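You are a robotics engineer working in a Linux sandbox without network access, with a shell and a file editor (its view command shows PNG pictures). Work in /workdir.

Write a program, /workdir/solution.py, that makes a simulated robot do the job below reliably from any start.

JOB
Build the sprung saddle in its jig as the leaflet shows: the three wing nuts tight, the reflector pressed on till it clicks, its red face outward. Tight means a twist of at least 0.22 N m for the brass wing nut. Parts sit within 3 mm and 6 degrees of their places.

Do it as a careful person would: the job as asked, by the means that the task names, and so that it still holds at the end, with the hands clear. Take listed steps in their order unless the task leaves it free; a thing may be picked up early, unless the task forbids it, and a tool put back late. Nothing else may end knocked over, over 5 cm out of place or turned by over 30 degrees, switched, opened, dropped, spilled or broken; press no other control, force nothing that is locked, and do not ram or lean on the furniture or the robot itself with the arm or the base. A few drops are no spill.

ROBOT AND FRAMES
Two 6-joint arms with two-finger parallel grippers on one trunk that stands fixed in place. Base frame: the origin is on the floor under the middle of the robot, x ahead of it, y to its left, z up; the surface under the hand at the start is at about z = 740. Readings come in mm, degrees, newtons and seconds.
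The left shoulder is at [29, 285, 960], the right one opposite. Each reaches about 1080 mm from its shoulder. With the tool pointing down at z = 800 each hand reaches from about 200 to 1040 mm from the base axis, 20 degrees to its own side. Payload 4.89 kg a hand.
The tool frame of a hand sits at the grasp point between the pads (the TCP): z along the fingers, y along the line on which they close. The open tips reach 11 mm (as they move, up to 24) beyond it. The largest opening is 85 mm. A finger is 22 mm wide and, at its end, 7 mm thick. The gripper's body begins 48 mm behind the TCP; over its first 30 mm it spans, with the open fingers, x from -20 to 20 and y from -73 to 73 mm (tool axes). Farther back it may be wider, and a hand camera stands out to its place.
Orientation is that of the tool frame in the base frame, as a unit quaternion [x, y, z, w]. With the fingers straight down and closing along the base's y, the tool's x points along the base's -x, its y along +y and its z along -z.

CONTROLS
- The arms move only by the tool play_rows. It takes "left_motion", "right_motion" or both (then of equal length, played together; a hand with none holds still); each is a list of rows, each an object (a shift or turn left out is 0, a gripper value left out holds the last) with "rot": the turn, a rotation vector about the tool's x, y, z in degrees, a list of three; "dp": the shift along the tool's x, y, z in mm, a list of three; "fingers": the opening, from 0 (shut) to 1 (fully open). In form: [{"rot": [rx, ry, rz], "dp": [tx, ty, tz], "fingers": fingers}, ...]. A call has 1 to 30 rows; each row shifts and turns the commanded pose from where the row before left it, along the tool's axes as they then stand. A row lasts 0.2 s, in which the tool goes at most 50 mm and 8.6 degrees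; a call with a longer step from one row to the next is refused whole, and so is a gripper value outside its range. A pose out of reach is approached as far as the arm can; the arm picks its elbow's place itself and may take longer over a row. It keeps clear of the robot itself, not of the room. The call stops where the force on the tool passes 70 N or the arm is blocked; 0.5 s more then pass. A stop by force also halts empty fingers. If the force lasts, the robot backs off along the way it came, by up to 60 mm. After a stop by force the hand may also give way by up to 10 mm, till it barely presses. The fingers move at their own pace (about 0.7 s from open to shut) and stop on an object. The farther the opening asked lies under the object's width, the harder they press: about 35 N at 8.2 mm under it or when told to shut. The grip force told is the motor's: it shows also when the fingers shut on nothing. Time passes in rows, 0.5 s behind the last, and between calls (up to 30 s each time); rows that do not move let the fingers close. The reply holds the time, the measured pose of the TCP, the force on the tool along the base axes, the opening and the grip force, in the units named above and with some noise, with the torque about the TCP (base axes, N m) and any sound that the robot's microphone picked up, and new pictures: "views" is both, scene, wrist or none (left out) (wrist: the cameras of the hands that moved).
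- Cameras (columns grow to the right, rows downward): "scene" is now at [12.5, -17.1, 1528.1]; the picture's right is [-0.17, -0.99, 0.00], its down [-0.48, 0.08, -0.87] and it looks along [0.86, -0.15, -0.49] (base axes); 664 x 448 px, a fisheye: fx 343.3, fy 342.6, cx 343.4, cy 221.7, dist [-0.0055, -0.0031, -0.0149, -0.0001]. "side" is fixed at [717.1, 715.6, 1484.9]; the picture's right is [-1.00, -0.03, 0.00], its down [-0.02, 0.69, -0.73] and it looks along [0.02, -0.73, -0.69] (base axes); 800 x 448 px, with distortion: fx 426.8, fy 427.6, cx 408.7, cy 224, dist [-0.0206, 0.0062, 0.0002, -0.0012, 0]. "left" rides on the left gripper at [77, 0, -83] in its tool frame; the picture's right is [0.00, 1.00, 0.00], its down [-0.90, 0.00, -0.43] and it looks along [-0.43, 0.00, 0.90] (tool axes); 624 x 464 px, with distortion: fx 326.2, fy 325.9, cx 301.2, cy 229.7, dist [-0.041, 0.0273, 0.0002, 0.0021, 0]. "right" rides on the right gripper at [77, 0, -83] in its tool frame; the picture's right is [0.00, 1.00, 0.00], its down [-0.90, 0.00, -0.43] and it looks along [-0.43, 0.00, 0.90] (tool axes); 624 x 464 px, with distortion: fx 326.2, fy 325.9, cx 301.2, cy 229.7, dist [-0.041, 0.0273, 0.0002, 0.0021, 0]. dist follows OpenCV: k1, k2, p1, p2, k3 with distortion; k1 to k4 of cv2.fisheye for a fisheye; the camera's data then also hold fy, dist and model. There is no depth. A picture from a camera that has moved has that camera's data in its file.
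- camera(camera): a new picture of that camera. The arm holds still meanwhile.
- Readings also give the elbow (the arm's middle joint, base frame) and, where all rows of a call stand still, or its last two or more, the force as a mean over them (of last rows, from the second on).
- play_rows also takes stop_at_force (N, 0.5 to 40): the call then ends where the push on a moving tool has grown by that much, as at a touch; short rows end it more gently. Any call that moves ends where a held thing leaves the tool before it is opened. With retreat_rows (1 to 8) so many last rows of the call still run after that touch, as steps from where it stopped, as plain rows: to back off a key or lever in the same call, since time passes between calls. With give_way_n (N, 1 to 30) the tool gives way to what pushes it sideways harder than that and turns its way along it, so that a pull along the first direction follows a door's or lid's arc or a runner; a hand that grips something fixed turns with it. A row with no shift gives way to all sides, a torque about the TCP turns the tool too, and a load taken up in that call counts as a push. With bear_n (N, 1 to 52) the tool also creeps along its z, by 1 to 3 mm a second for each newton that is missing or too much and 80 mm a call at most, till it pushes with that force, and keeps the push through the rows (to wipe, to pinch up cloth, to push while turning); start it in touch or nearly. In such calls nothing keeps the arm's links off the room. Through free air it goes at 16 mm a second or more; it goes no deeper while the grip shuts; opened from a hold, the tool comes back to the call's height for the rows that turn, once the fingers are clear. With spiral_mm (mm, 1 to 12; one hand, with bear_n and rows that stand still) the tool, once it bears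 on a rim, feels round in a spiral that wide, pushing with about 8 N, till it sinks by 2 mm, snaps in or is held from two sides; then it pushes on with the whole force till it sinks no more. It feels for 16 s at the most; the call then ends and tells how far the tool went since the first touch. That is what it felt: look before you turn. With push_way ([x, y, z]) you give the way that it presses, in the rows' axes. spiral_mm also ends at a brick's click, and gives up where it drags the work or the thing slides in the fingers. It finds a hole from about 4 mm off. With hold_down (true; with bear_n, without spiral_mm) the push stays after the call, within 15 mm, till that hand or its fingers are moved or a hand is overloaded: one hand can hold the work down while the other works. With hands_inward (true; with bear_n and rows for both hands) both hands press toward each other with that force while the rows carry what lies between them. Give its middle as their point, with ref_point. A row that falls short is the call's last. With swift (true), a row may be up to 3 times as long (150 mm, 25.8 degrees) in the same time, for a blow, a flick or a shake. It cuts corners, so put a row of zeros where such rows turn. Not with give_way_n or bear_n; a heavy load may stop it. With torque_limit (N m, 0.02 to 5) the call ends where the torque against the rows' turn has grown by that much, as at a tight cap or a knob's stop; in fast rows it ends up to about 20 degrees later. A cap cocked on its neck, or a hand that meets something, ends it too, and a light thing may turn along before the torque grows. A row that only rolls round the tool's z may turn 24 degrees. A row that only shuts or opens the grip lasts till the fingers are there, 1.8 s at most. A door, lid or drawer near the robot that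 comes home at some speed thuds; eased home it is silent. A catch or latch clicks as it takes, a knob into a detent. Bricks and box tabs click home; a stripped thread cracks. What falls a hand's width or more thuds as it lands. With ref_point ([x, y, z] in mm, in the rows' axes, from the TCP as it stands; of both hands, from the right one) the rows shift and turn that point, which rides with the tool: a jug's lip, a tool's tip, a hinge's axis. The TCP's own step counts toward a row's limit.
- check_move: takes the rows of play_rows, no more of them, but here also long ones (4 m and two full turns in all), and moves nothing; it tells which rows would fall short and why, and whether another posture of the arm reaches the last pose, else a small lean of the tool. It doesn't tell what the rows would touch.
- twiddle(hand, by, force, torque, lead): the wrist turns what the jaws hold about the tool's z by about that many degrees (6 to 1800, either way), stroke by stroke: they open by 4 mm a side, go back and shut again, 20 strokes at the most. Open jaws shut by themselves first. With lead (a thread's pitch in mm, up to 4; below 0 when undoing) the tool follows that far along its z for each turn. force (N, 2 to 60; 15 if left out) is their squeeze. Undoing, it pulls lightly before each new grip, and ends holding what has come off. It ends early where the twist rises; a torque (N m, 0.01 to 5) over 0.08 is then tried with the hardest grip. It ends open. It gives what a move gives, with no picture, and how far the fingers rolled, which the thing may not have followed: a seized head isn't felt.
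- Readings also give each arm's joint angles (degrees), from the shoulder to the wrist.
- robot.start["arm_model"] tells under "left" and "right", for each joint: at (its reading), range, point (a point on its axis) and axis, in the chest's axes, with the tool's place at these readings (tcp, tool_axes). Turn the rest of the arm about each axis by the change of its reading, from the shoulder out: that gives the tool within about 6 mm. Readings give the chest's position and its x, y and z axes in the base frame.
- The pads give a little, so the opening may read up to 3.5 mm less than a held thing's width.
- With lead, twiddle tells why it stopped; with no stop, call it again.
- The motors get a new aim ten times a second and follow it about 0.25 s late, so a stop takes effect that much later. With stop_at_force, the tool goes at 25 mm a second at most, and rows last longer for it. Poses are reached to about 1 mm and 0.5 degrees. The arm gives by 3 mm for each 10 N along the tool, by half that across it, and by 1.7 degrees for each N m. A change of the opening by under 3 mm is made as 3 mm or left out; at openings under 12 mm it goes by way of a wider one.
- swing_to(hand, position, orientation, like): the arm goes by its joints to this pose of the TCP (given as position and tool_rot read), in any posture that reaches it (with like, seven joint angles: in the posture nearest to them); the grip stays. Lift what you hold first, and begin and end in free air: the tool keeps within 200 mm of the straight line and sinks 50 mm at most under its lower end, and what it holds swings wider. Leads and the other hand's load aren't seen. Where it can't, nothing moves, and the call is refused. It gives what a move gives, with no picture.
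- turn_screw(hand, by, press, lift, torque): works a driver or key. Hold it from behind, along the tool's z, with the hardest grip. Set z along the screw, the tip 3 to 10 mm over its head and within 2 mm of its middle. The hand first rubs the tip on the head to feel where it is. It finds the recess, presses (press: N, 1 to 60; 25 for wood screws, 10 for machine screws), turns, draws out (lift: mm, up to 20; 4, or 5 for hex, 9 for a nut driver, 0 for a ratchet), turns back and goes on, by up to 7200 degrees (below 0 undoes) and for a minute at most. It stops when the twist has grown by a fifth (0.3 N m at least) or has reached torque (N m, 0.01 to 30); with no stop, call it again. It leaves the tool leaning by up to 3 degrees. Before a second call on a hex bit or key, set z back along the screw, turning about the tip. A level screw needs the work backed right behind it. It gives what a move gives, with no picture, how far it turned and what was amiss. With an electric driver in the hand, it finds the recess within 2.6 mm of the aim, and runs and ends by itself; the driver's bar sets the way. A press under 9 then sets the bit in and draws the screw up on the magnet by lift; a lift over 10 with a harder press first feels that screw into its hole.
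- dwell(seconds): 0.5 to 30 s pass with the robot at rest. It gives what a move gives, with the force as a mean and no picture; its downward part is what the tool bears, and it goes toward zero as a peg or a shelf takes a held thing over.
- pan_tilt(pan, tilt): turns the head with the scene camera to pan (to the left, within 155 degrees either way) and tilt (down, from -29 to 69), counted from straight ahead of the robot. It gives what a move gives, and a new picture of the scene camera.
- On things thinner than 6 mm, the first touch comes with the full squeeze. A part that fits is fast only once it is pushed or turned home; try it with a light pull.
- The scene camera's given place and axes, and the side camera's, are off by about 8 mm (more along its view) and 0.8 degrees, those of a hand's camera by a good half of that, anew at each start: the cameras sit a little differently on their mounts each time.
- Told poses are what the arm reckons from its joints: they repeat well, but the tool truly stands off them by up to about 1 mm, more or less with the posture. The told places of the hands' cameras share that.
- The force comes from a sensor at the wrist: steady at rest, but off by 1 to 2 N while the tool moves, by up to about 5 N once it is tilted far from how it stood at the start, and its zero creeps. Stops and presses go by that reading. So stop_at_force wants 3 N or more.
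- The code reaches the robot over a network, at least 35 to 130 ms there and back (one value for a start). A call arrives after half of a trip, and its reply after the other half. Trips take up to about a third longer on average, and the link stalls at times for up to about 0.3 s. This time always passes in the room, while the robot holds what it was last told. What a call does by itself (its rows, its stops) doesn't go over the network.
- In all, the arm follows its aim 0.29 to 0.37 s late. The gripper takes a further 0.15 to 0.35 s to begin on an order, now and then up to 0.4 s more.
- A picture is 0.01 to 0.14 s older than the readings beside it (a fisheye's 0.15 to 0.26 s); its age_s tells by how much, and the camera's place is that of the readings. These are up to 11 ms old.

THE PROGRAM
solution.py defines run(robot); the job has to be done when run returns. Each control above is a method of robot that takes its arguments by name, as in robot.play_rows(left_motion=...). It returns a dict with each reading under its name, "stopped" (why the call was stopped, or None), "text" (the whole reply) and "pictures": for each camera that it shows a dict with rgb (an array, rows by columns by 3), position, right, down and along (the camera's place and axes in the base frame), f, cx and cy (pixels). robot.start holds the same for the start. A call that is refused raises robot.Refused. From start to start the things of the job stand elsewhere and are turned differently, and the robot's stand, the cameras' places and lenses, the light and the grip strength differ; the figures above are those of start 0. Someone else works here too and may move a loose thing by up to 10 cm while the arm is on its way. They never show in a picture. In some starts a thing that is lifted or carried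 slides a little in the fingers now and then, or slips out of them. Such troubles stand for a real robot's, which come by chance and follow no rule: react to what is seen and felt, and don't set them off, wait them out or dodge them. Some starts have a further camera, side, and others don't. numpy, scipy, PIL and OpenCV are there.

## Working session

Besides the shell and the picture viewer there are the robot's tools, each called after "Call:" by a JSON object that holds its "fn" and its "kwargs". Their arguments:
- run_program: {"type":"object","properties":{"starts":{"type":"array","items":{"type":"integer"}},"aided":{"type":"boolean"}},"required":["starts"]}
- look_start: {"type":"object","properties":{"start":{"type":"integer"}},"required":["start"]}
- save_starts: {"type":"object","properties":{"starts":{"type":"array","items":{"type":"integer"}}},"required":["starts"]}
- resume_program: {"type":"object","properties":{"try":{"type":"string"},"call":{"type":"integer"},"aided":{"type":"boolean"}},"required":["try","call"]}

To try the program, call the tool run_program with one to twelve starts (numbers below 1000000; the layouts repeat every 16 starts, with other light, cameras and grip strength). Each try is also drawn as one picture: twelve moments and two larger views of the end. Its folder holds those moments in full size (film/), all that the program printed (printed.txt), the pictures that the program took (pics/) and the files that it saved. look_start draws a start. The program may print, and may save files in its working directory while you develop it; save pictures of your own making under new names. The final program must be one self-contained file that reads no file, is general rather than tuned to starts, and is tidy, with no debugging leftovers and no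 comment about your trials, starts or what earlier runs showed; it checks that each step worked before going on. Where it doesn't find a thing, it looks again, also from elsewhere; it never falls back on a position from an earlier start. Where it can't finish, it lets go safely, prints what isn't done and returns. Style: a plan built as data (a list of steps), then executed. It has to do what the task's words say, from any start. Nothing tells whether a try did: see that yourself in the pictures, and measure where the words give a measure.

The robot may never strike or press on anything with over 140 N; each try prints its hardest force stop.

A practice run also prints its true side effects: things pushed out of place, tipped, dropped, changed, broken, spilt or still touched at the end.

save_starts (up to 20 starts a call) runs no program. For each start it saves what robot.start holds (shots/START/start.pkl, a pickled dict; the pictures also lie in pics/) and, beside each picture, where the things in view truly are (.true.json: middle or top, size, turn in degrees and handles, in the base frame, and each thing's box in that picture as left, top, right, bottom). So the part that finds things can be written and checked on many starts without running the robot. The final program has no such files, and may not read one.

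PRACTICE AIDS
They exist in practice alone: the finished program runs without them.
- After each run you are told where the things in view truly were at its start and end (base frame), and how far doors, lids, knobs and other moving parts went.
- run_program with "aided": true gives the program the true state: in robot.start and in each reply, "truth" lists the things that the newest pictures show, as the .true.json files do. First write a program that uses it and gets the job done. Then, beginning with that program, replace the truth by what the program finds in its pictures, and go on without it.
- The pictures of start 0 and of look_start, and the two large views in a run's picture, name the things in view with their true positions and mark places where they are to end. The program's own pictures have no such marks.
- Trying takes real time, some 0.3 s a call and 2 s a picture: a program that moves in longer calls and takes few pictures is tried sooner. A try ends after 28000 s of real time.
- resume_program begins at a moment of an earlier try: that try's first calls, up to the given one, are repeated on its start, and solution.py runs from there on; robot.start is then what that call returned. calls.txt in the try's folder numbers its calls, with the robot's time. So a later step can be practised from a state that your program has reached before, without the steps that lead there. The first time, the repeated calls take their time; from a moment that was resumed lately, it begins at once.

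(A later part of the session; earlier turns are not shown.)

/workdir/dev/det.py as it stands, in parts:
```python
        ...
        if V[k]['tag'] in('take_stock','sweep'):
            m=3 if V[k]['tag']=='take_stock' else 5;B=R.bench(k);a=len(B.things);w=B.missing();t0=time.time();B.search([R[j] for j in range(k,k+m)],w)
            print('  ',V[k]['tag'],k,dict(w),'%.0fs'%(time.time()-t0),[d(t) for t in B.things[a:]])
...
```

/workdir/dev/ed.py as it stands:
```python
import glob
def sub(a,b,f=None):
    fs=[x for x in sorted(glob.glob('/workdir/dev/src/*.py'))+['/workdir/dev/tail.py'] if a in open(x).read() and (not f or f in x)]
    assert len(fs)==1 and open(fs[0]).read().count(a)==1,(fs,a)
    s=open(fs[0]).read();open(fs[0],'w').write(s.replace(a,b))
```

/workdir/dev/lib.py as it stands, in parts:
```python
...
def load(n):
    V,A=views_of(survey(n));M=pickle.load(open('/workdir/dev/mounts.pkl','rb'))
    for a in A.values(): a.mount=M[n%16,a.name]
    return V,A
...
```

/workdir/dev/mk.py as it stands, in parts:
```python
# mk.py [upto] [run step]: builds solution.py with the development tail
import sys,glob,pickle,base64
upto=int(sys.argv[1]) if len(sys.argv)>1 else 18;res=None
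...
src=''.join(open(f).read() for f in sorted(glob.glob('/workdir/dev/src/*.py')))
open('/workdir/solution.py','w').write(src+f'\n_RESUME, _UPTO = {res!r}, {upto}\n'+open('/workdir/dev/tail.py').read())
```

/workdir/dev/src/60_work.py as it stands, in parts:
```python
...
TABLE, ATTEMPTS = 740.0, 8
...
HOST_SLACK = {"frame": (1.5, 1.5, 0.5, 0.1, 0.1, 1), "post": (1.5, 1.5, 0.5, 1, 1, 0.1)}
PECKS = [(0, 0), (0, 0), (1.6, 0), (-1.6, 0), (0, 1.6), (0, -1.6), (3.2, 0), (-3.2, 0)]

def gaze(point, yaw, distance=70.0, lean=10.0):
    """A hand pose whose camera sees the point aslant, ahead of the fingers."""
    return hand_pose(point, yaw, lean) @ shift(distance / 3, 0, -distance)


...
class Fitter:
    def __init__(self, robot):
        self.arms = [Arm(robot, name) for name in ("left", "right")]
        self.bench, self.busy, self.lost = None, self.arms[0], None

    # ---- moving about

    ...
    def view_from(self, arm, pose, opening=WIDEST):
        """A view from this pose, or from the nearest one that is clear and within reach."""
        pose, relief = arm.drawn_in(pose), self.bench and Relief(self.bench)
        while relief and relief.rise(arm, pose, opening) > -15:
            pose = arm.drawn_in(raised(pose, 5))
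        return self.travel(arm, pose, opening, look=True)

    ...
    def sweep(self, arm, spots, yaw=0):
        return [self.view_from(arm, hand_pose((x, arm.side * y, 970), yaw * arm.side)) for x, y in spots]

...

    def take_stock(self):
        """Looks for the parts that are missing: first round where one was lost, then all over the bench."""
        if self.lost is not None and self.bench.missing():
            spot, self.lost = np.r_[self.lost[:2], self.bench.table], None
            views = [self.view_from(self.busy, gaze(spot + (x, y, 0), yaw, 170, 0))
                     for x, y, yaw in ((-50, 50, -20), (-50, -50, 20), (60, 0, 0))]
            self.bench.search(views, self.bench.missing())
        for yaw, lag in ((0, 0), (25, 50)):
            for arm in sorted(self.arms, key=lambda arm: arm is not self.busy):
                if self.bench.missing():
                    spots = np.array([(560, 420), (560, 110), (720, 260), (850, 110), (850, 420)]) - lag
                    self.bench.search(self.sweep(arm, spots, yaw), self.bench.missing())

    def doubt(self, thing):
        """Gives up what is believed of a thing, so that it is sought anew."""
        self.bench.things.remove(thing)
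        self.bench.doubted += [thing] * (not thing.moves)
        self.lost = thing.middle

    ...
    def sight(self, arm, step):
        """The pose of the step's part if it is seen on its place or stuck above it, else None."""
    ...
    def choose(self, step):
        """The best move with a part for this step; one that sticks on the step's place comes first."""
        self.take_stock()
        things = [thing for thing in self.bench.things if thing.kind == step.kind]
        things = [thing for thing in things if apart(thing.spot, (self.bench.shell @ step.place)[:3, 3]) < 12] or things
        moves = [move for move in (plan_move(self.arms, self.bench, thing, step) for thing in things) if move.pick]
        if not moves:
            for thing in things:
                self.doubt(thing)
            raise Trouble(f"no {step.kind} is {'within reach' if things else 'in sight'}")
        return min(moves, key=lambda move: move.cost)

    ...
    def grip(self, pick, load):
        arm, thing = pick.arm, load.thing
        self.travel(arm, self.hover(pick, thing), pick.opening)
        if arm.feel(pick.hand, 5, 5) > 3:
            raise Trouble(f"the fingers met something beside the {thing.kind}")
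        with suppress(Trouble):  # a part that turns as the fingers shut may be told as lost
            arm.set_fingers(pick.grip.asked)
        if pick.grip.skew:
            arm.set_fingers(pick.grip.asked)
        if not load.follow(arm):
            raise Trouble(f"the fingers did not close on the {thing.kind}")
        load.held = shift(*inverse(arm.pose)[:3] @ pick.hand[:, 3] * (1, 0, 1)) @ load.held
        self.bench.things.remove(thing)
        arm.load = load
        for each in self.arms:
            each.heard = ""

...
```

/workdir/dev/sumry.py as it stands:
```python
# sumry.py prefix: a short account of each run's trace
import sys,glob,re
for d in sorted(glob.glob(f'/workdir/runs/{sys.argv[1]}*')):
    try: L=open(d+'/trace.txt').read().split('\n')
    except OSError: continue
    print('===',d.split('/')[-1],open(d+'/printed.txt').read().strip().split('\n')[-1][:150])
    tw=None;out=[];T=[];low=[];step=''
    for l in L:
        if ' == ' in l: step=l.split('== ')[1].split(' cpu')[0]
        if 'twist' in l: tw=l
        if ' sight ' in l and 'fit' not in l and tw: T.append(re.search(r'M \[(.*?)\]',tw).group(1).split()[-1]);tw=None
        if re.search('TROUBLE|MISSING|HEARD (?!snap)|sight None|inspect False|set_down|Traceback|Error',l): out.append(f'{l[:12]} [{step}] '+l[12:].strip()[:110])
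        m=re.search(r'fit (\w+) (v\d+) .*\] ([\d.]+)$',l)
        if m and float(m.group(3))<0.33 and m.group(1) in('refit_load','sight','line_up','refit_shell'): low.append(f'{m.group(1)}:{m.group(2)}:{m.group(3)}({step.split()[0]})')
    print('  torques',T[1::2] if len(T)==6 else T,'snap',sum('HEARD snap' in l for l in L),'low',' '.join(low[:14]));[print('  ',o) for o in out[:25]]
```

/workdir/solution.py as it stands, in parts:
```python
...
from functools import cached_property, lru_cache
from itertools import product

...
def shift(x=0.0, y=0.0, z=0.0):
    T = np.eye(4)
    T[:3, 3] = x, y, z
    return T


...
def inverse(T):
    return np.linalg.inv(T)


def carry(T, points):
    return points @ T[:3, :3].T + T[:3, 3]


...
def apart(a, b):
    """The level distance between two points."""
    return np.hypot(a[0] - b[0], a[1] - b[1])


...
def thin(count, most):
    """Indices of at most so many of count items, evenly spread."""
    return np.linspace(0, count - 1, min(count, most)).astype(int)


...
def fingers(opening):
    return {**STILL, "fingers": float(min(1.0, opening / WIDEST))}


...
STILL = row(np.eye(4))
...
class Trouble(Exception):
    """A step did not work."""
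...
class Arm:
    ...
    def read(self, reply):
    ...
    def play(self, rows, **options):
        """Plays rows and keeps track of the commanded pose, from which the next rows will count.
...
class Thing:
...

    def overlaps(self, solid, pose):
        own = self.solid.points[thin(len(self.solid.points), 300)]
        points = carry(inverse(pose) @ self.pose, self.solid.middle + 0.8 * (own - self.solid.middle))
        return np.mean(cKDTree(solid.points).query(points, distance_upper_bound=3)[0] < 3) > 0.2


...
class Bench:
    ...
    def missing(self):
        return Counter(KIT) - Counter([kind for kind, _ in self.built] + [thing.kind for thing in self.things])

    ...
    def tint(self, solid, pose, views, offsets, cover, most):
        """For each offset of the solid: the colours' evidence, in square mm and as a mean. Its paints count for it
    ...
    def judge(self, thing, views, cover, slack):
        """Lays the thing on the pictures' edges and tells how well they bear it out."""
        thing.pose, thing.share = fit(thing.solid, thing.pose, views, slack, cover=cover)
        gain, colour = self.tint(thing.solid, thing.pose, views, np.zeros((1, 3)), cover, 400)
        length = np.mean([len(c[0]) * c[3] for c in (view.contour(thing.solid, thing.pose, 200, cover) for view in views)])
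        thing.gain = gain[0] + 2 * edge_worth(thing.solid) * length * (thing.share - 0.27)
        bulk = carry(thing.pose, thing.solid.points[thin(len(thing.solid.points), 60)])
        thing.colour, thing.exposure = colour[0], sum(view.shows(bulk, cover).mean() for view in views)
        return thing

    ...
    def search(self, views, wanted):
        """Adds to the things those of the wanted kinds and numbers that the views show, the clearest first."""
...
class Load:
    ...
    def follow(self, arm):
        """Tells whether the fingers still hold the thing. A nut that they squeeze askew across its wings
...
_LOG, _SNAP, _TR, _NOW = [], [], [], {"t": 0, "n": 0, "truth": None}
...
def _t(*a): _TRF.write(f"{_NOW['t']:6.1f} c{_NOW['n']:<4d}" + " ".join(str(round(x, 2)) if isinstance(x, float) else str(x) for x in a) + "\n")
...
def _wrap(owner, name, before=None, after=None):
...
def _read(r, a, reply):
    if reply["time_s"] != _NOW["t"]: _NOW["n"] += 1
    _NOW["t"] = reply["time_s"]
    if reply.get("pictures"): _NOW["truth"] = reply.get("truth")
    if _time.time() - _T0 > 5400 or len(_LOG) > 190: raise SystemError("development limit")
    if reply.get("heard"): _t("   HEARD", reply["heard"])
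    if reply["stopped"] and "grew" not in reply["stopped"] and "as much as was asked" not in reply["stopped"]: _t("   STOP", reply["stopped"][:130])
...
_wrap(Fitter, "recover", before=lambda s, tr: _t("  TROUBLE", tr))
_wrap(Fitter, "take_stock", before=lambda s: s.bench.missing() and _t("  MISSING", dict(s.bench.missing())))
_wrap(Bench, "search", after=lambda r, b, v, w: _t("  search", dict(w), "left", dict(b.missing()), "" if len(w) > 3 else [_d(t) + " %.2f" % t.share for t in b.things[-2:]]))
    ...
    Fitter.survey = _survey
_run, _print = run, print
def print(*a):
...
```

```bash
cd /workdir && cat > tmp/e.py <<'E'
exec(open('dev/ed.py').read())
sub('''        gain, colour = self.tint(thing.solid, thing.pose, views, np.zeros((1, 3)), cover, 400)
''','''        if thing.kind == "post":  # chrome shows faint edges, while any long edge passes for a post that lies
            thing.share += 0.12 if abs(thing.pose[2, 2]) > 0.9 else -0.08
        gain, colour = self.tint(thing.solid, thing.pose, views, np.zeros((1, 3)), cover, 400)
''')
sub('''    def overlaps(self, solid, pose):
        own = self.solid.points[thin(len(self.solid.points), 300)]
        points = carry(inverse(pose) @ self.pose, self.solid.middle + 0.8 * (own - self.solid.middle))
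        return np.mean(cKDTree(solid.points).query(points, distance_upper_bound=3)[0] < 3) > 0.2
''','''    def overlaps(self, solid, pose):
        (small, at), (large, place) = sorted([(self.solid, self.pose), (solid, pose)], key=lambda pair: pair[0].radius)
        core = small.middle + 0.8 * (small.points[thin(len(small.points), 300)] - small.middle)
        return np.mean(cKDTree(large.points).query(carry(inverse(place) @ at, core), distance_upper_bound=3)[0] < 3) > 0.2
''')
a=open('dev/src/60_work.py').read();i=a.index('    def take_stock');j=a.index('    def doubt')
sub(a[i:j],'''    def take_stock(self, kind):
        """Looks for the parts that are missing: first round where one was lost, then all over the bench.
        If there is still none of this kind, a mistaken thing may be masking it, so all are sought anew."""
        bench, views = self.bench, []
        if self.lost is not None and bench.missing():
            spot, self.lost = np.r_[self.lost[:2], bench.table], None
            views = [self.view_from(self.busy, gaze(spot + (x, y, 0), yaw, 170, 0))
                     for x, y, yaw in ((-50, 50, -20), (-50, -50, 20), (60, 0, 0))]
            bench.search(views, bench.missing())
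        for _ in range(2):
            if bench.missing():
                yaw, lag = next(self.slants)
                for arm in sorted(self.arms, key=lambda arm: arm is not self.busy):
                    if bench.missing():
                        views += self.sweep(arm, SWEEP - lag, yaw)
                        bench.search(views, bench.missing())
        if all(thing.kind != kind for thing in bench.things):
            bench.things, bench.doubted = [], []
            bench.search(views, bench.missing())

''')
sub('''self.bench, self.busy, self.lost = None, self.arms[0], None
''','''self.bench, self.busy, self.lost = None, self.arms[0], None
        self.slants = cycle([(0, 0), (25, 50), (-25, -30), (50, 20)])
''')
sub('''PECKS = [''','''SWEEP = np.array([(560, 420), (560, 110), (720, 260), (850, 110), (850, 420)])
PECKS = [''')
sub('from itertools import product','from itertools import cycle, product')
sub('self.take_stock()','self.take_stock(step.kind)')
sub('''            for thing in things:
                self.doubt(thing)
''','''            for thing in things:
                for other in [other for other in self.bench.things if apart(other.middle, thing.middle) < other.solid.radius + 40]:
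                    self.doubt(other)
''')
sub('''        if not load.follow(arm):
            raise Trouble(f"the fingers did not close''','''        if not load.follow(arm):
            self.doubt(thing)
            raise Trouble(f"the fingers did not close''')
sub('''_wrap(Fitter, "take_stock", before=lambda s: ''','''_wrap(Fitter, "take_stock", before=lambda s, k: ''')
sub('len(_LOG) > 190','len(_LOG) > (330 if _DROPS else 220)')
sub('''_run, _print = run, print''','''if _DROPS:
    _go, _perform = Arm.go, Fitter.perform
    def _dgo(a, *goals, **k):
        if a.load and _NOW.get("drop") and "insert" in [f.name for f in traceback.extract_stack()]:
            _NOW["drop"] = False; rows = a.rows(goals, 48); n = min(len(rows) - 1, int(_NOW["rng"].integers(4, 13)))
            rows = rows[:n + 1]; rows[max(0, n - 2)] = {**fingers(a.width + 14), **rows[max(0, n - 2)]}
            _t("  FORCED DROP", a.load.thing.kind, n)
            a.play(rows + [STILL] * 2)
        return _go(a, *goals, **k)
    def _dperform(s, step):
        rng = _NOW.setdefault("rng", np.random.default_rng(int(abs(s.bench.shell[0, 3]) * 1e4)))
        _NOW["drop"] = rng.random() < _DROPS * (1.8 if step.kind in ("post", "frame", "spacer", "spring") else 1)
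        try: _perform(s, step)
        except Trouble:
            _print("FAILED", step.name); _t("FAILED", step.name)
            if len(s.bench.built) < 9: raise
            for t in s.bench.things:
                if t.kind == step.kind and apart(t.middle, s.bench.shell[:3, 3]) < 150: s.bench.things.remove(t); break
            s.bench.built.append((step.kind, step.place))
    Arm.go, Fitter.perform, ATTEMPTS = _dgo, _dperform, 4
    def _noscrew(s, arm, step, pose): pass
    _secure = Fitter.secure
    Fitter.secure = lambda s, step: s.sight(s.busy, step) is not None if step.finish == "screw" else _secure(s, step)
    PLAN = [s._replace(place=s.place @ shift(z=9)) if s.finish == "screw" else s for s in PLAN]
_run, _print = run, print''')
s=open('dev/mk.py').read().replace("import sys,glob,pickle,base64","import sys,glob,pickle,base64,os").replace("_RESUME, _UPTO = {res!r}, {upto}","_RESUME, _UPTO, _DROPS = {res!r}, {upto}, {os.environ.get(\"DROPS\",0)}");open('dev/mk.py','w').write(s)
s=open('dev/sumry.py').read().replace("'TROUBLE|MISSING|HEARD (?!snap)|sight None|inspect False|set_down|Traceback|Error'","'TROUBLE|search (?!.*buffer.: 4)|FORCED|FAILED|inspect False|set_down|Traceback|Error'").replace("out[:25]","out[:60]").replace("l[12:].strip()[:110]","re.sub(r\"\\['.*?', '\",'[',l[12:].strip())[:110]").replace("' '.join(low[:14])","' '.join(x for x in low if 'sight' not in x)");open('dev/sumry.py','w').write(s)
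s=open('dev/det.py').read().replace("B.search([R[j] for j in range(k,k+m)],w)","B.search([R[j] for j in range(k,min(len(V),k+m))],w)");open('dev/det.py','w').write(s)
E
python tmp/e.py && DROPS=0.4 python dev/mk.py && python -m py_compile solution.py && python dev/det.py s 022_start78 022_start29 && cat dev/fake.py | head -40
```

```text
== 022_start29
  survey 18s {}
== 022_start78
  survey 21s {}
    NEW post [735. 455. 800.] tilt 2 s 0.47 g 775 e 3.6
    GONE post [ 987. -193.  756.]
# a kinematic stand-in that replays nothing: only to catch typos before a real try
import sys;sys.path.insert(0,'/workdir')
import solution
print('import ok')
```

Call:
{"fn": "run_program", "kwargs": {"starts": [94,33,34,35,39,43], "aided": true}}

```text
start 94: the program ran to its end; ended at 1275 s after 526 calls; force stops 0; side effects: saddle post on the floor; picture: runs/023_start94/film.png
truly, at the start (base frame, mm): rubber spring seat middle [642.0, -352.0, 746.0], turned -17.0 degrees; coil spring middle [932.0, -71.0, 773.0], turned 171.0 degrees; spring cup middle [871.0, -75.0, 755.0], turned -94.0 degrees; rubber spring seat middle [748.0, -205.0, 755.0], turned 6.0 degrees; coil spring middle [876.0, -183.0, 773.0], turned -40.0 degrees; spring cup middle [982.0, -348.0, 746.0], turned 113.0 degrees; cream rubber buffer middle [703.0, 263.0, 754.0], turned -65.0 degrees; cream rubber buffer middle [747.0, 499.0, 754.0], turned 125.0 degrees; cream rubber buffer middle [788.0, 285.0, 754.0], turned -90.0 degrees; cream rubber buffer middle [776.0, 361.0, 754.0], turned 28.0 degrees; brass nose spacer middle [800.0, 455.0, 776.0], turned -90.0 degrees; black saddle frame middle [902.0, 379.0, 766.0], turned -90.0 degrees; seat post middle [735.0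, 455.0, 801.0], turned -90.0 degrees; red post collar middle [589.0, 344.0, 747.0], turned -15.0 degrees; brass wing nut middle [664.0, -138.0, 749.0], turned 87.0 degrees; brass wing nut middle [816.0, -291.0, 760.0], turned -23.0 degrees
truly, at the end (base frame, mm): rubber spring seat middle [785.0, 42.0, 758.0], turned 11.0 degrees; coil spring middle [875.0, 41.0, 784.0], turned 172.0 degrees; spring cup middle [875.0, 42.0, 810.0], turned -89.0 degrees; rubber spring seat middle [875.0, 42.0, 758.0], turned 32.0 degrees; coil spring middle [785.0, 42.0, 784.0], turned 104.0 degrees; spring cup middle [785.0, 41.0, 810.0], turned 142.0 degrees; cream rubber buffer middle [830.0, 190.0, 757.0], turned -70.0 degrees; cream rubber buffer middle [875.0, 42.0, 825.0], turned 92.0 degrees; cream rubber buffer middle [829.0, 190.0, 825.0], turned -89.0 degrees; cream rubber buffer middle [785.0, 41.0, 825.0], turned -39.0 degrees; brass nose spacer middle [828.0, 190.0, 789.0], turned -122.0 degrees; black saddle frame middle [830.0, 96.0, 833.0], turned -89.0 degrees; seat post middle [44.0, 576.0, 11.0], turned -66.0 degrees; red post collar middle [826.0, 104.0, 857.0], turned -31.0 degrees; brass wing nut middle [785.0, 42.0, 847.0], turned -79.0 degrees; brass wing nut middle [829.0, 190.0, 848.0], turned -65.0 degrees
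163 Trouble: the seat left the right hand
217 Trouble: the spacer left the left hand
276 Trouble: the spring left the right hand
436 Trouble: the frame left the left hand
532 Trouble: the buffer left the left hand
658 Trouble: the nut left the left hand
839 Trouble: the post left the left hand
1019 Trouble: no post is in sight
1126 Trouble: the fingers did not close on the post
1154 Trouble: the fingers did not close on the post
FAILED post in the socket
end 1275.1 built 18 pictures 259 cpu 200 real 2110 mem 472

start 33: the program ran to its end; ended at 383 s after 139 calls; force stops 0; side effects: none; picture: runs/023_start33/film.png
truly, at the start (base frame, mm): rubber spring seat middle [670.0, -383.0, 753.0], turned -58.0 degrees; coil spring middle [949.0, -19.0, 773.0], turned 4.0 degrees; spring cup middle [820.0, -240.0, 755.0], turned -90.0 degrees; rubber spring seat middle [754.0, -508.0, 746.0], turned 58.0 degrees; coil spring middle [881.0, -284.0, 773.0], turned 140.0 degrees; spring cup middle [806.0, -319.0, 755.0], turned 167.0 degrees; cream rubber buffer middle [806.0, 240.0, 754.0], turned -129.0 degrees; cream rubber buffer middle [748.0, 359.0, 750.0], turned 68.0 degrees; cream rubber buffer middle [759.0, 197.0, 754.0], turned 179.0 degrees; cream rubber buffer middle [804.0, 190.0, 754.0], turned -63.0 degrees; brass nose spacer middle [777.0, 281.0, 776.0], turned 72.0 degrees; black saddle frame middle [902.0, 229.0, 766.0], turned -90.0 degrees; seat post middle [735.0, 305.0, 801.0], turned -90.0 degrees; red post collar middle [691.0, 324.0, 756.0], turned -97.0 degrees; brass wing nut middle [604.0, -262.0, 751.0], turned 162.0 degrees; brass wing nut middle [842.0, -398.0, 760.0], turned 44.0 degrees
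truly, at the end (base frame, mm): rubber spring seat middle [670.0, -383.0, 753.0], turned -58.0 degrees; coil spring middle [949.0, -19.0, 773.0], turned 4.0 degrees; spring cup middle [820.0, -240.0, 755.0], turned -90.0 degrees; rubber spring seat middle [754.0, -508.0, 746.0], turned 58.0 degrees; coil spring middle [881.0, -284.0, 773.0], turned 140.0 degrees; spring cup middle [806.0, -319.0, 755.0], turned 167.0 degrees; cream rubber buffer middle [806.0, 240.0, 754.0], turned -129.0 degrees; cream rubber buffer middle [748.0, 359.0, 750.0], turned 68.0 degrees; cream rubber buffer middle [829.0, 42.0, 767.0], turned 136.0 degrees; cream rubber buffer middle [848.0, 47.0, 757.0], turned -93.0 degrees; brass nose spacer middle [777.0, 281.0, 776.0], turned 72.0 degrees; black saddle frame middle [902.0, 229.0, 766.0], turned -90.0 degrees; seat post middle [735.0, 305.0, 801.0], turned -90.0 degrees; red post collar middle [691.0, 324.0, 756.0], turned -97.0 degrees; brass wing nut middle [604.0, -262.0, 751.0], turned 162.0 degrees; brass wing nut middle [842.0, -398.0, 760.0], turned 44.0 degrees
97 Trouble: the buffer left the left hand
FAILED buffer on the nose stud
379 Stopped (4 attempts failed). Not done: buffer on the nose stud; seat on the rear right stud; seat on the rear left stud; spacer on the nose stud; spring on the rear right stud; spring on the rear left stud; cup on the rear right stud; cup on the rear left stud; frame on the studs; buffer on the nose stud; buffer on the rear left stud; buffer on the rear right stud; nut on the nose stud; nut on the rear left stud; nut on the rear right stud; post in the socket; collar on the socket; reflector on the tab
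end 382.8 built 0 pictures 99 cpu 61 real 676 mem 457

start 34: the program ran to its end; ended at 1091 s after 429 calls; force stops 0; side effects: none; picture: runs/023_start34/film.png
truly, at the start (base frame, mm): rubber spring seat middle [578.0, -284.0, 746.0], turned 91.0 degrees; coil spring middle [855.0, -243.0, 773.0], turned 23.0 degrees; spring cup middle [954.0, -31.0, 755.0], turned -29.0 degrees; rubber spring seat middle [772.0, -493.0, 746.0], turned -105.0 degrees; coil spring middle [792.0, -430.0, 773.0], turned 179.0 degrees; spring cup middle [806.0, -312.0, 755.0], turned -177.0 degrees; cream rubber buffer middle [710.0, 136.0, 754.0], turned -55.0 degrees; cream rubber buffer middle [629.0, 302.0, 745.0], turned 125.0 degrees; cream rubber buffer middle [760.0, 161.0, 754.0], turned -172.0 degrees; cream rubber buffer middle [780.0, 204.0, 754.0], turned -169.0 degrees; brass nose spacer middle [802.0, 346.0, 776.0], turned -86.0 degrees; black saddle frame middle [902.0, 229.0, 766.0], turned -90.0 degrees; seat post middle [735.0, 305.0, 801.0], turned -90.0 degrees; red post collar middle [625.0, 162.0, 747.0], turned -32.0 degrees; brass wing nut middle [718.0, -389.0, 760.0], turned 33.0 degrees; brass wing nut middle [884.0, -404.0, 760.0], turned 106.0 degrees
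truly, at the end (base frame, mm): rubber spring seat middle [876.0, -108.0, 758.0], turned 107.0 degrees; coil spring middle [876.0, -108.0, 784.0], turned -96.0 degrees; spring cup middle [785.0, -109.0, 810.0], turned -28.0 degrees; rubber spring seat middle [786.0, -109.0, 758.0], turned -98.0 degrees; coil spring middle [786.0, -109.0, 784.0], turned 161.0 degrees; spring cup middle [876.0, -108.0, 810.0], turned -161.0 degrees; cream rubber buffer middle [829.0, 40.0, 825.0], turned -50.0 degrees; cream rubber buffer middle [828.0, 40.0, 757.0], turned 110.0 degrees; cream rubber buffer middle [785.0, -109.0, 825.0], turned 169.0 degrees; cream rubber buffer middle [875.0, -108.0, 825.0], turned 176.0 degrees; brass nose spacer middle [829.0, 40.0, 789.0], turned -86.0 degrees; black saddle frame middle [830.0, -54.0, 833.0], turned -89.0 degrees; seat post middle [830.0, -47.0, 873.0], turned 89.0 degrees; red post collar middle [830.0, -47.0, 857.0], turned -154.0 degrees; brass wing nut middle [786.0, -109.0, 847.0], turned -48.0 degrees; brass wing nut middle [875.0, -108.0, 847.0], turned 175.0 degrees
162 Trouble: the seat left the right hand
221 Trouble: the spacer left the left hand
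281 Trouble: the spring left the right hand
340 Trouble: the spring left the right hand
443 Trouble: the frame left the left hand
529 Trouble: the buffer left the right hand
666 Trouble: the nut left the right hand
730 Trouble: the post left the left hand
869 Trouble: no post is within reach
end 1091.2 built 18 pictures 214 cpu 147 real 1893 mem 443

start 35: the program ran to its end; ended at 925 s after 393 calls; force stops 0; side effects: none; picture: runs/023_start35/film.png
truly, at the start (base frame, mm): rubber spring seat middle [747.0, -263.0, 755.0], turned -106.0 degrees; coil spring middle [955.0, -188.0, 773.0], turned -90.0 degrees; spring cup middle [814.0, -172.0, 755.0], turned -54.0 degrees; rubber spring seat middle [571.0, -303.0, 746.0], turned 68.0 degrees; coil spring middle [977.0, -299.0, 773.0], turned -117.0 degrees; spring cup middle [856.0, -397.0, 755.0], turned 86.0 degrees; cream rubber buffer middle [774.0, 280.0, 754.0], turned 92.0 degrees; cream rubber buffer middle [681.0, 280.0, 754.0], turned -30.0 degrees; cream rubber buffer middle [691.0, 179.0, 754.0], turned -177.0 degrees; cream rubber buffer middle [788.0, 243.0, 754.0], turned -90.0 degrees; brass nose spacer middle [788.0, 172.0, 776.0], turned -135.0 degrees; black saddle frame middle [902.0, 279.0, 766.0], turned -90.0 degrees; seat post middle [735.0, 355.0, 801.0], turned -90.0 degrees; red post collar middle [626.0, 408.0, 747.0], turned -134.0 degrees; brass wing nut middle [667.0, -194.0, 751.0], turned 73.0 degrees; brass wing nut middle [801.0, -371.0, 760.0], turned 87.0 degrees
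truly, at the end (base frame, mm): rubber spring seat middle [876.0, -57.0, 758.0], turned -89.0 degrees; coil spring middle [875.0, -57.0, 784.0], turned -74.0 degrees; spring cup middle [786.0, -59.0, 810.0], turned -69.0 degrees; rubber spring seat middle [786.0, -59.0, 758.0], turned 92.0 degrees; coil spring middle [786.0, -59.0, 784.0], turned -101.0 degrees; spring cup middle [876.0, -58.0, 810.0], turned 101.0 degrees; cream rubber buffer middle [786.0, -59.0, 825.0], turned 79.0 degrees; cream rubber buffer middle [875.0, -58.0, 825.0], turned -29.0 degrees; cream rubber buffer middle [829.0, 90.0, 757.0], turned 165.0 degrees; cream rubber buffer middle [829.0, 89.0, 825.0], turned -76.0 degrees; brass nose spacer middle [828.0, 90.0, 789.0], turned -154.0 degrees; black saddle frame middle [831.0, -4.0, 833.0], turned -89.0 degrees; seat post middle [831.0, 3.0, 873.0], turned -103.0 degrees; red post collar middle [831.0, 4.0, 857.0], turned -157.0 degrees; brass wing nut middle [875.0, -58.0, 847.0], turned -35.0 degrees; brass wing nut middle [785.0, -59.0, 847.0], turned 132.0 degrees
95 Trouble: the buffer left the left hand
163 Trouble: the seat left the right hand
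224 Trouble: the seat left the right hand
406 Trouble: the frame left the left hand
479 Trouble: the buffer left the left hand
560 Trouble: the nut left the right hand
712 Trouble: the post left the left hand
834 Trouble: the reflector left the right hand
end 925.2 built 18 pictures 162 cpu 110 real 1658 mem 445

start 39: the program ran to its end; ended at 1356 s after 536 calls; force stops 0; side effects: saddle post on the floor; picture: runs/023_start39/film.png
truly, at the start (base frame, mm): rubber spring seat middle [585.0, -254.0, 746.0], turned 146.0 degrees; coil spring middle [944.0, -206.0, 773.0], turned 115.0 degrees; spring cup middle [878.0, -196.0, 755.0], turned 33.0 degrees; rubber spring seat middle [697.0, -196.0, 755.0], turned -35.0 degrees; coil spring middle [963.0, -325.0, 773.0], turned 76.0 degrees; spring cup middle [841.0, -383.0, 755.0], turned -158.0 degrees; cream rubber buffer middle [744.0, 183.0, 754.0], turned -84.0 degrees; cream rubber buffer middle [739.0, 313.0, 754.0], turned -73.0 degrees; cream rubber buffer middle [788.0, 185.0, 754.0], turned -90.0 degrees; cream rubber buffer middle [810.0, 396.0, 754.0], turned 63.0 degrees; brass nose spacer middle [800.0, 355.0, 776.0], turned -90.0 degrees; black saddle frame middle [902.0, 279.0, 766.0], turned -90.0 degrees; seat post middle [735.0, 355.0, 801.0], turned -90.0 degrees; red post collar middle [568.0, 283.0, 747.0], turned 50.0 degrees; brass wing nut middle [777.0, -197.0, 760.0], turned -63.0 degrees; brass wing nut middle [959.0, -270.0, 760.0], turned 161.0 degrees
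truly, at the end (base frame, mm): rubber spring seat middle [874.0, -57.0, 758.0], turned 160.0 degrees; coil spring middle [873.0, -57.0, 784.0], turned 161.0 degrees; spring cup middle [874.0, -57.0, 810.0], turned 49.0 degrees; rubber spring seat middle [784.0, -57.0, 758.0], turned -22.0 degrees; coil spring middle [784.0, -56.0, 784.0], turned 82.0 degrees; spring cup middle [785.0, -57.0, 810.0], turned -139.0 degrees; cream rubber buffer middle [829.0, 91.0, 757.0], turned -88.0 degrees; cream rubber buffer middle [795.0, 26.0, 757.0], turned -155.0 degrees; cream rubber buffer middle [829.0, 91.0, 825.0], turned -59.0 degrees; cream rubber buffer middle [785.0, -57.0, 825.0], turned -25.0 degrees; brass nose spacer middle [830.0, 91.0, 789.0], turned 128.0 degrees; black saddle frame middle [830.0, -2.0, 833.0], turned -90.0 degrees; seat post middle [365.0, 711.0, 11.0], turned 134.0 degrees; red post collar middle [568.0, 283.0, 747.0], turned 50.0 degrees; brass wing nut middle [830.0, 91.0, 848.0], turned -109.0 degrees; brass wing nut middle [785.0, -57.0, 847.0], turned 132.0 degrees
90 Trouble: the fingers did not close on the buffer
121 Trouble: the buffer left the left hand
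239 Trouble: the spacer left the left hand
304 Trouble: the spring left the right hand
360 Trouble: the spring left the right hand
417 Trouble: the spring left the right hand
491 Trouble: the cup left the right hand
565 Trouble: the frame left the left hand
684 Trouble: the buffer left the left hand
756 Trouble: no buffer is in sight
842 Trouble: no buffer is in sight
923 Trouble: no buffer is in sight
FAILED buffer on the rear right stud
989 Trouble: the nut left the right hand
1030 Trouble: no nut is within reach
1050 Trouble: no nut is within reach
1148 Trouble: no nut is within reach
1163 Trouble: no nut is within reach
FAILED nut on the rear right stud
1187 Trouble: the post left the left hand
1305 Trouble: no grip on a post was found
y", line 1271, in view_from
    return self.travel(arm, pose, opening, look=True)
           ~~~~~~~~~~~^^^^^^^^^^^^^^^^^^^^^^^^^^^^^^^
  File "solution.py", line 1264, in travel
    return arm.go(*way, opening=opening, look=look)
           ~~~~~~^^^^^^^^^^^^^^^^^^^^^^^^^^^^^^^^^^
  File "solution.py", line 1750, in _dgo
    return _go(a, *goals, **k)
  File "solution.py", line 686, in go
    self.play(rows, **({"views": "wrist"} if look else {}))
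    ~~~~~~~~~^^^^^^^^^^^^^^^^^^^^^^^^^^^^^^^^^^^^^^^^^^^^^^
  File "solution.py", line 1677, in g
    r = f(*a, **k)
  File "solution.py", line 665, in play
    stopped = self.read(self.robot.play_rows(**{self.name + "_motion": chunk}, **asked))["stopped"]
              ~~~~~~~~~^^^^^^^^^^^^^^^^^^^^^^^^^^^^^^^^^^^^^^^^^^^^^^^^^^^^^^^^^^^^^^^^^
  File "solution.py", line 1678, in g
    if after: after(r, *a, **k)
              ~~~~~^^^^^^^^^^^^
  File "solution.py", line 1686, in _read
    if _time.time() - _T0 > 5400 or len(_LOG) > (330 if _DROPS else 220): raise SystemError("development limit")
                                                                          ^^^^^^^^^^^^^^^^^^^^^^^^^^^^^^^^^^^^^^
SystemError: development limit

end 1355.7 built 15 pictures 331 cpu 243 real 2187 mem 477

start 43: the program ran to its end; ended at 529 s after 187 calls; force stops 0; side effects: none; picture: runs/023_start43/film.png
truly, at the start (base frame, mm): rubber spring seat middle [790.0, -290.0, 755.0], turned -90.0 degrees; coil spring middle [1007.0, -226.0, 773.0], turned -73.0 degrees; spring cup middle [883.0, -287.0, 755.0], turned 129.0 degrees; rubber spring seat middle [719.0, -453.0, 752.0], turned -69.0 degrees; coil spring middle [1010.0, -484.0, 773.0], turned 103.0 degrees; spring cup middle [909.0, -369.0, 755.0], turned 0.0 degrees; cream rubber buffer middle [780.0, 85.0, 754.0], turned -90.0 degrees; cream rubber buffer middle [754.0, 187.0, 754.0], turned -12.0 degrees; cream rubber buffer middle [838.0, 85.0, 754.0], turned -90.0 degrees; cream rubber buffer middle [723.0, 91.0, 751.0], turned 19.0 degrees; brass nose spacer middle [861.0, 278.0, 776.0], turned 99.0 degrees; black saddle frame middle [952.0, 179.0, 766.0], turned -90.0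 degrees; seat post middle [785.0, 255.0, 801.0], turned -90.0 degrees; red post collar middle [686.0, 337.0, 747.0], turned -159.0 degrees; brass wing nut middle [659.0, -330.0, 751.0], turned -163.0 degrees; brass wing nut middle [841.0, -477.0, 760.0], turned 1.0 degrees
truly, at the end (base frame, mm): rubber spring seat middle [925.0, -158.0, 758.0], turned -75.0 degrees; coil spring middle [871.0, -164.0, 769.0], turned -36.0 degrees; spring cup middle [883.0, -287.0, 755.0], turned 129.0 degrees; rubber spring seat middle [834.0, -157.0, 758.0], turned -58.0 degrees; coil spring middle [925.0, -158.0, 784.0], turned 168.0 degrees; spring cup middle [909.0, -369.0, 755.0], turned 0.0 degrees; cream rubber buffer middle [780.0, 85.0, 754.0], turned -90.0 degrees; cream rubber buffer middle [879.0, -10.0, 757.0], turned -23.0 degrees; cream rubber buffer middle [838.0, 85.0, 754.0], turned -90.0 degrees; cream rubber buffer middle [723.0, 91.0, 751.0], turned 19.0 degrees; brass nose spacer middle [880.0, -9.0, 789.0], turned 109.0 degrees; black saddle frame middle [952.0, 179.0, 766.0], turned -90.0 degrees; seat post middle [785.0, 255.0, 801.0], turned -90.0 degrees; red post collar middle [686.0, 337.0, 747.0], turned -159.0 degrees; brass wing nut middle [659.0, -330.0, 751.0], turned -163.0 degrees; brass wing nut middle [841.0, -477.0, 760.0], turned 1.0 degrees
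187 Trouble: the spacer left the left hand
245 Trouble: the spring left the right hand
297 Trouble: the spring left the right hand
374 Trouble: no spring is in sight
417 Trouble: no spring is within reach
501 Trouble: no spring is in sight
FAILED spring on the rear left stud
526 Stopped (4 attempts failed). Not done: spring on the rear left stud; cup on the rear right stud; cup on the rear left stud; frame on the studs; buffer on the nose stud; buffer on the rear left stud; buffer on the rear right stud; nut on the nose stud; nut on the rear left stud; nut on the rear right stud; post in the socket; collar on the socket; reflector on the tab
end 528.9 built 5 pictures 118 cpu 123 real 940 mem 479
```

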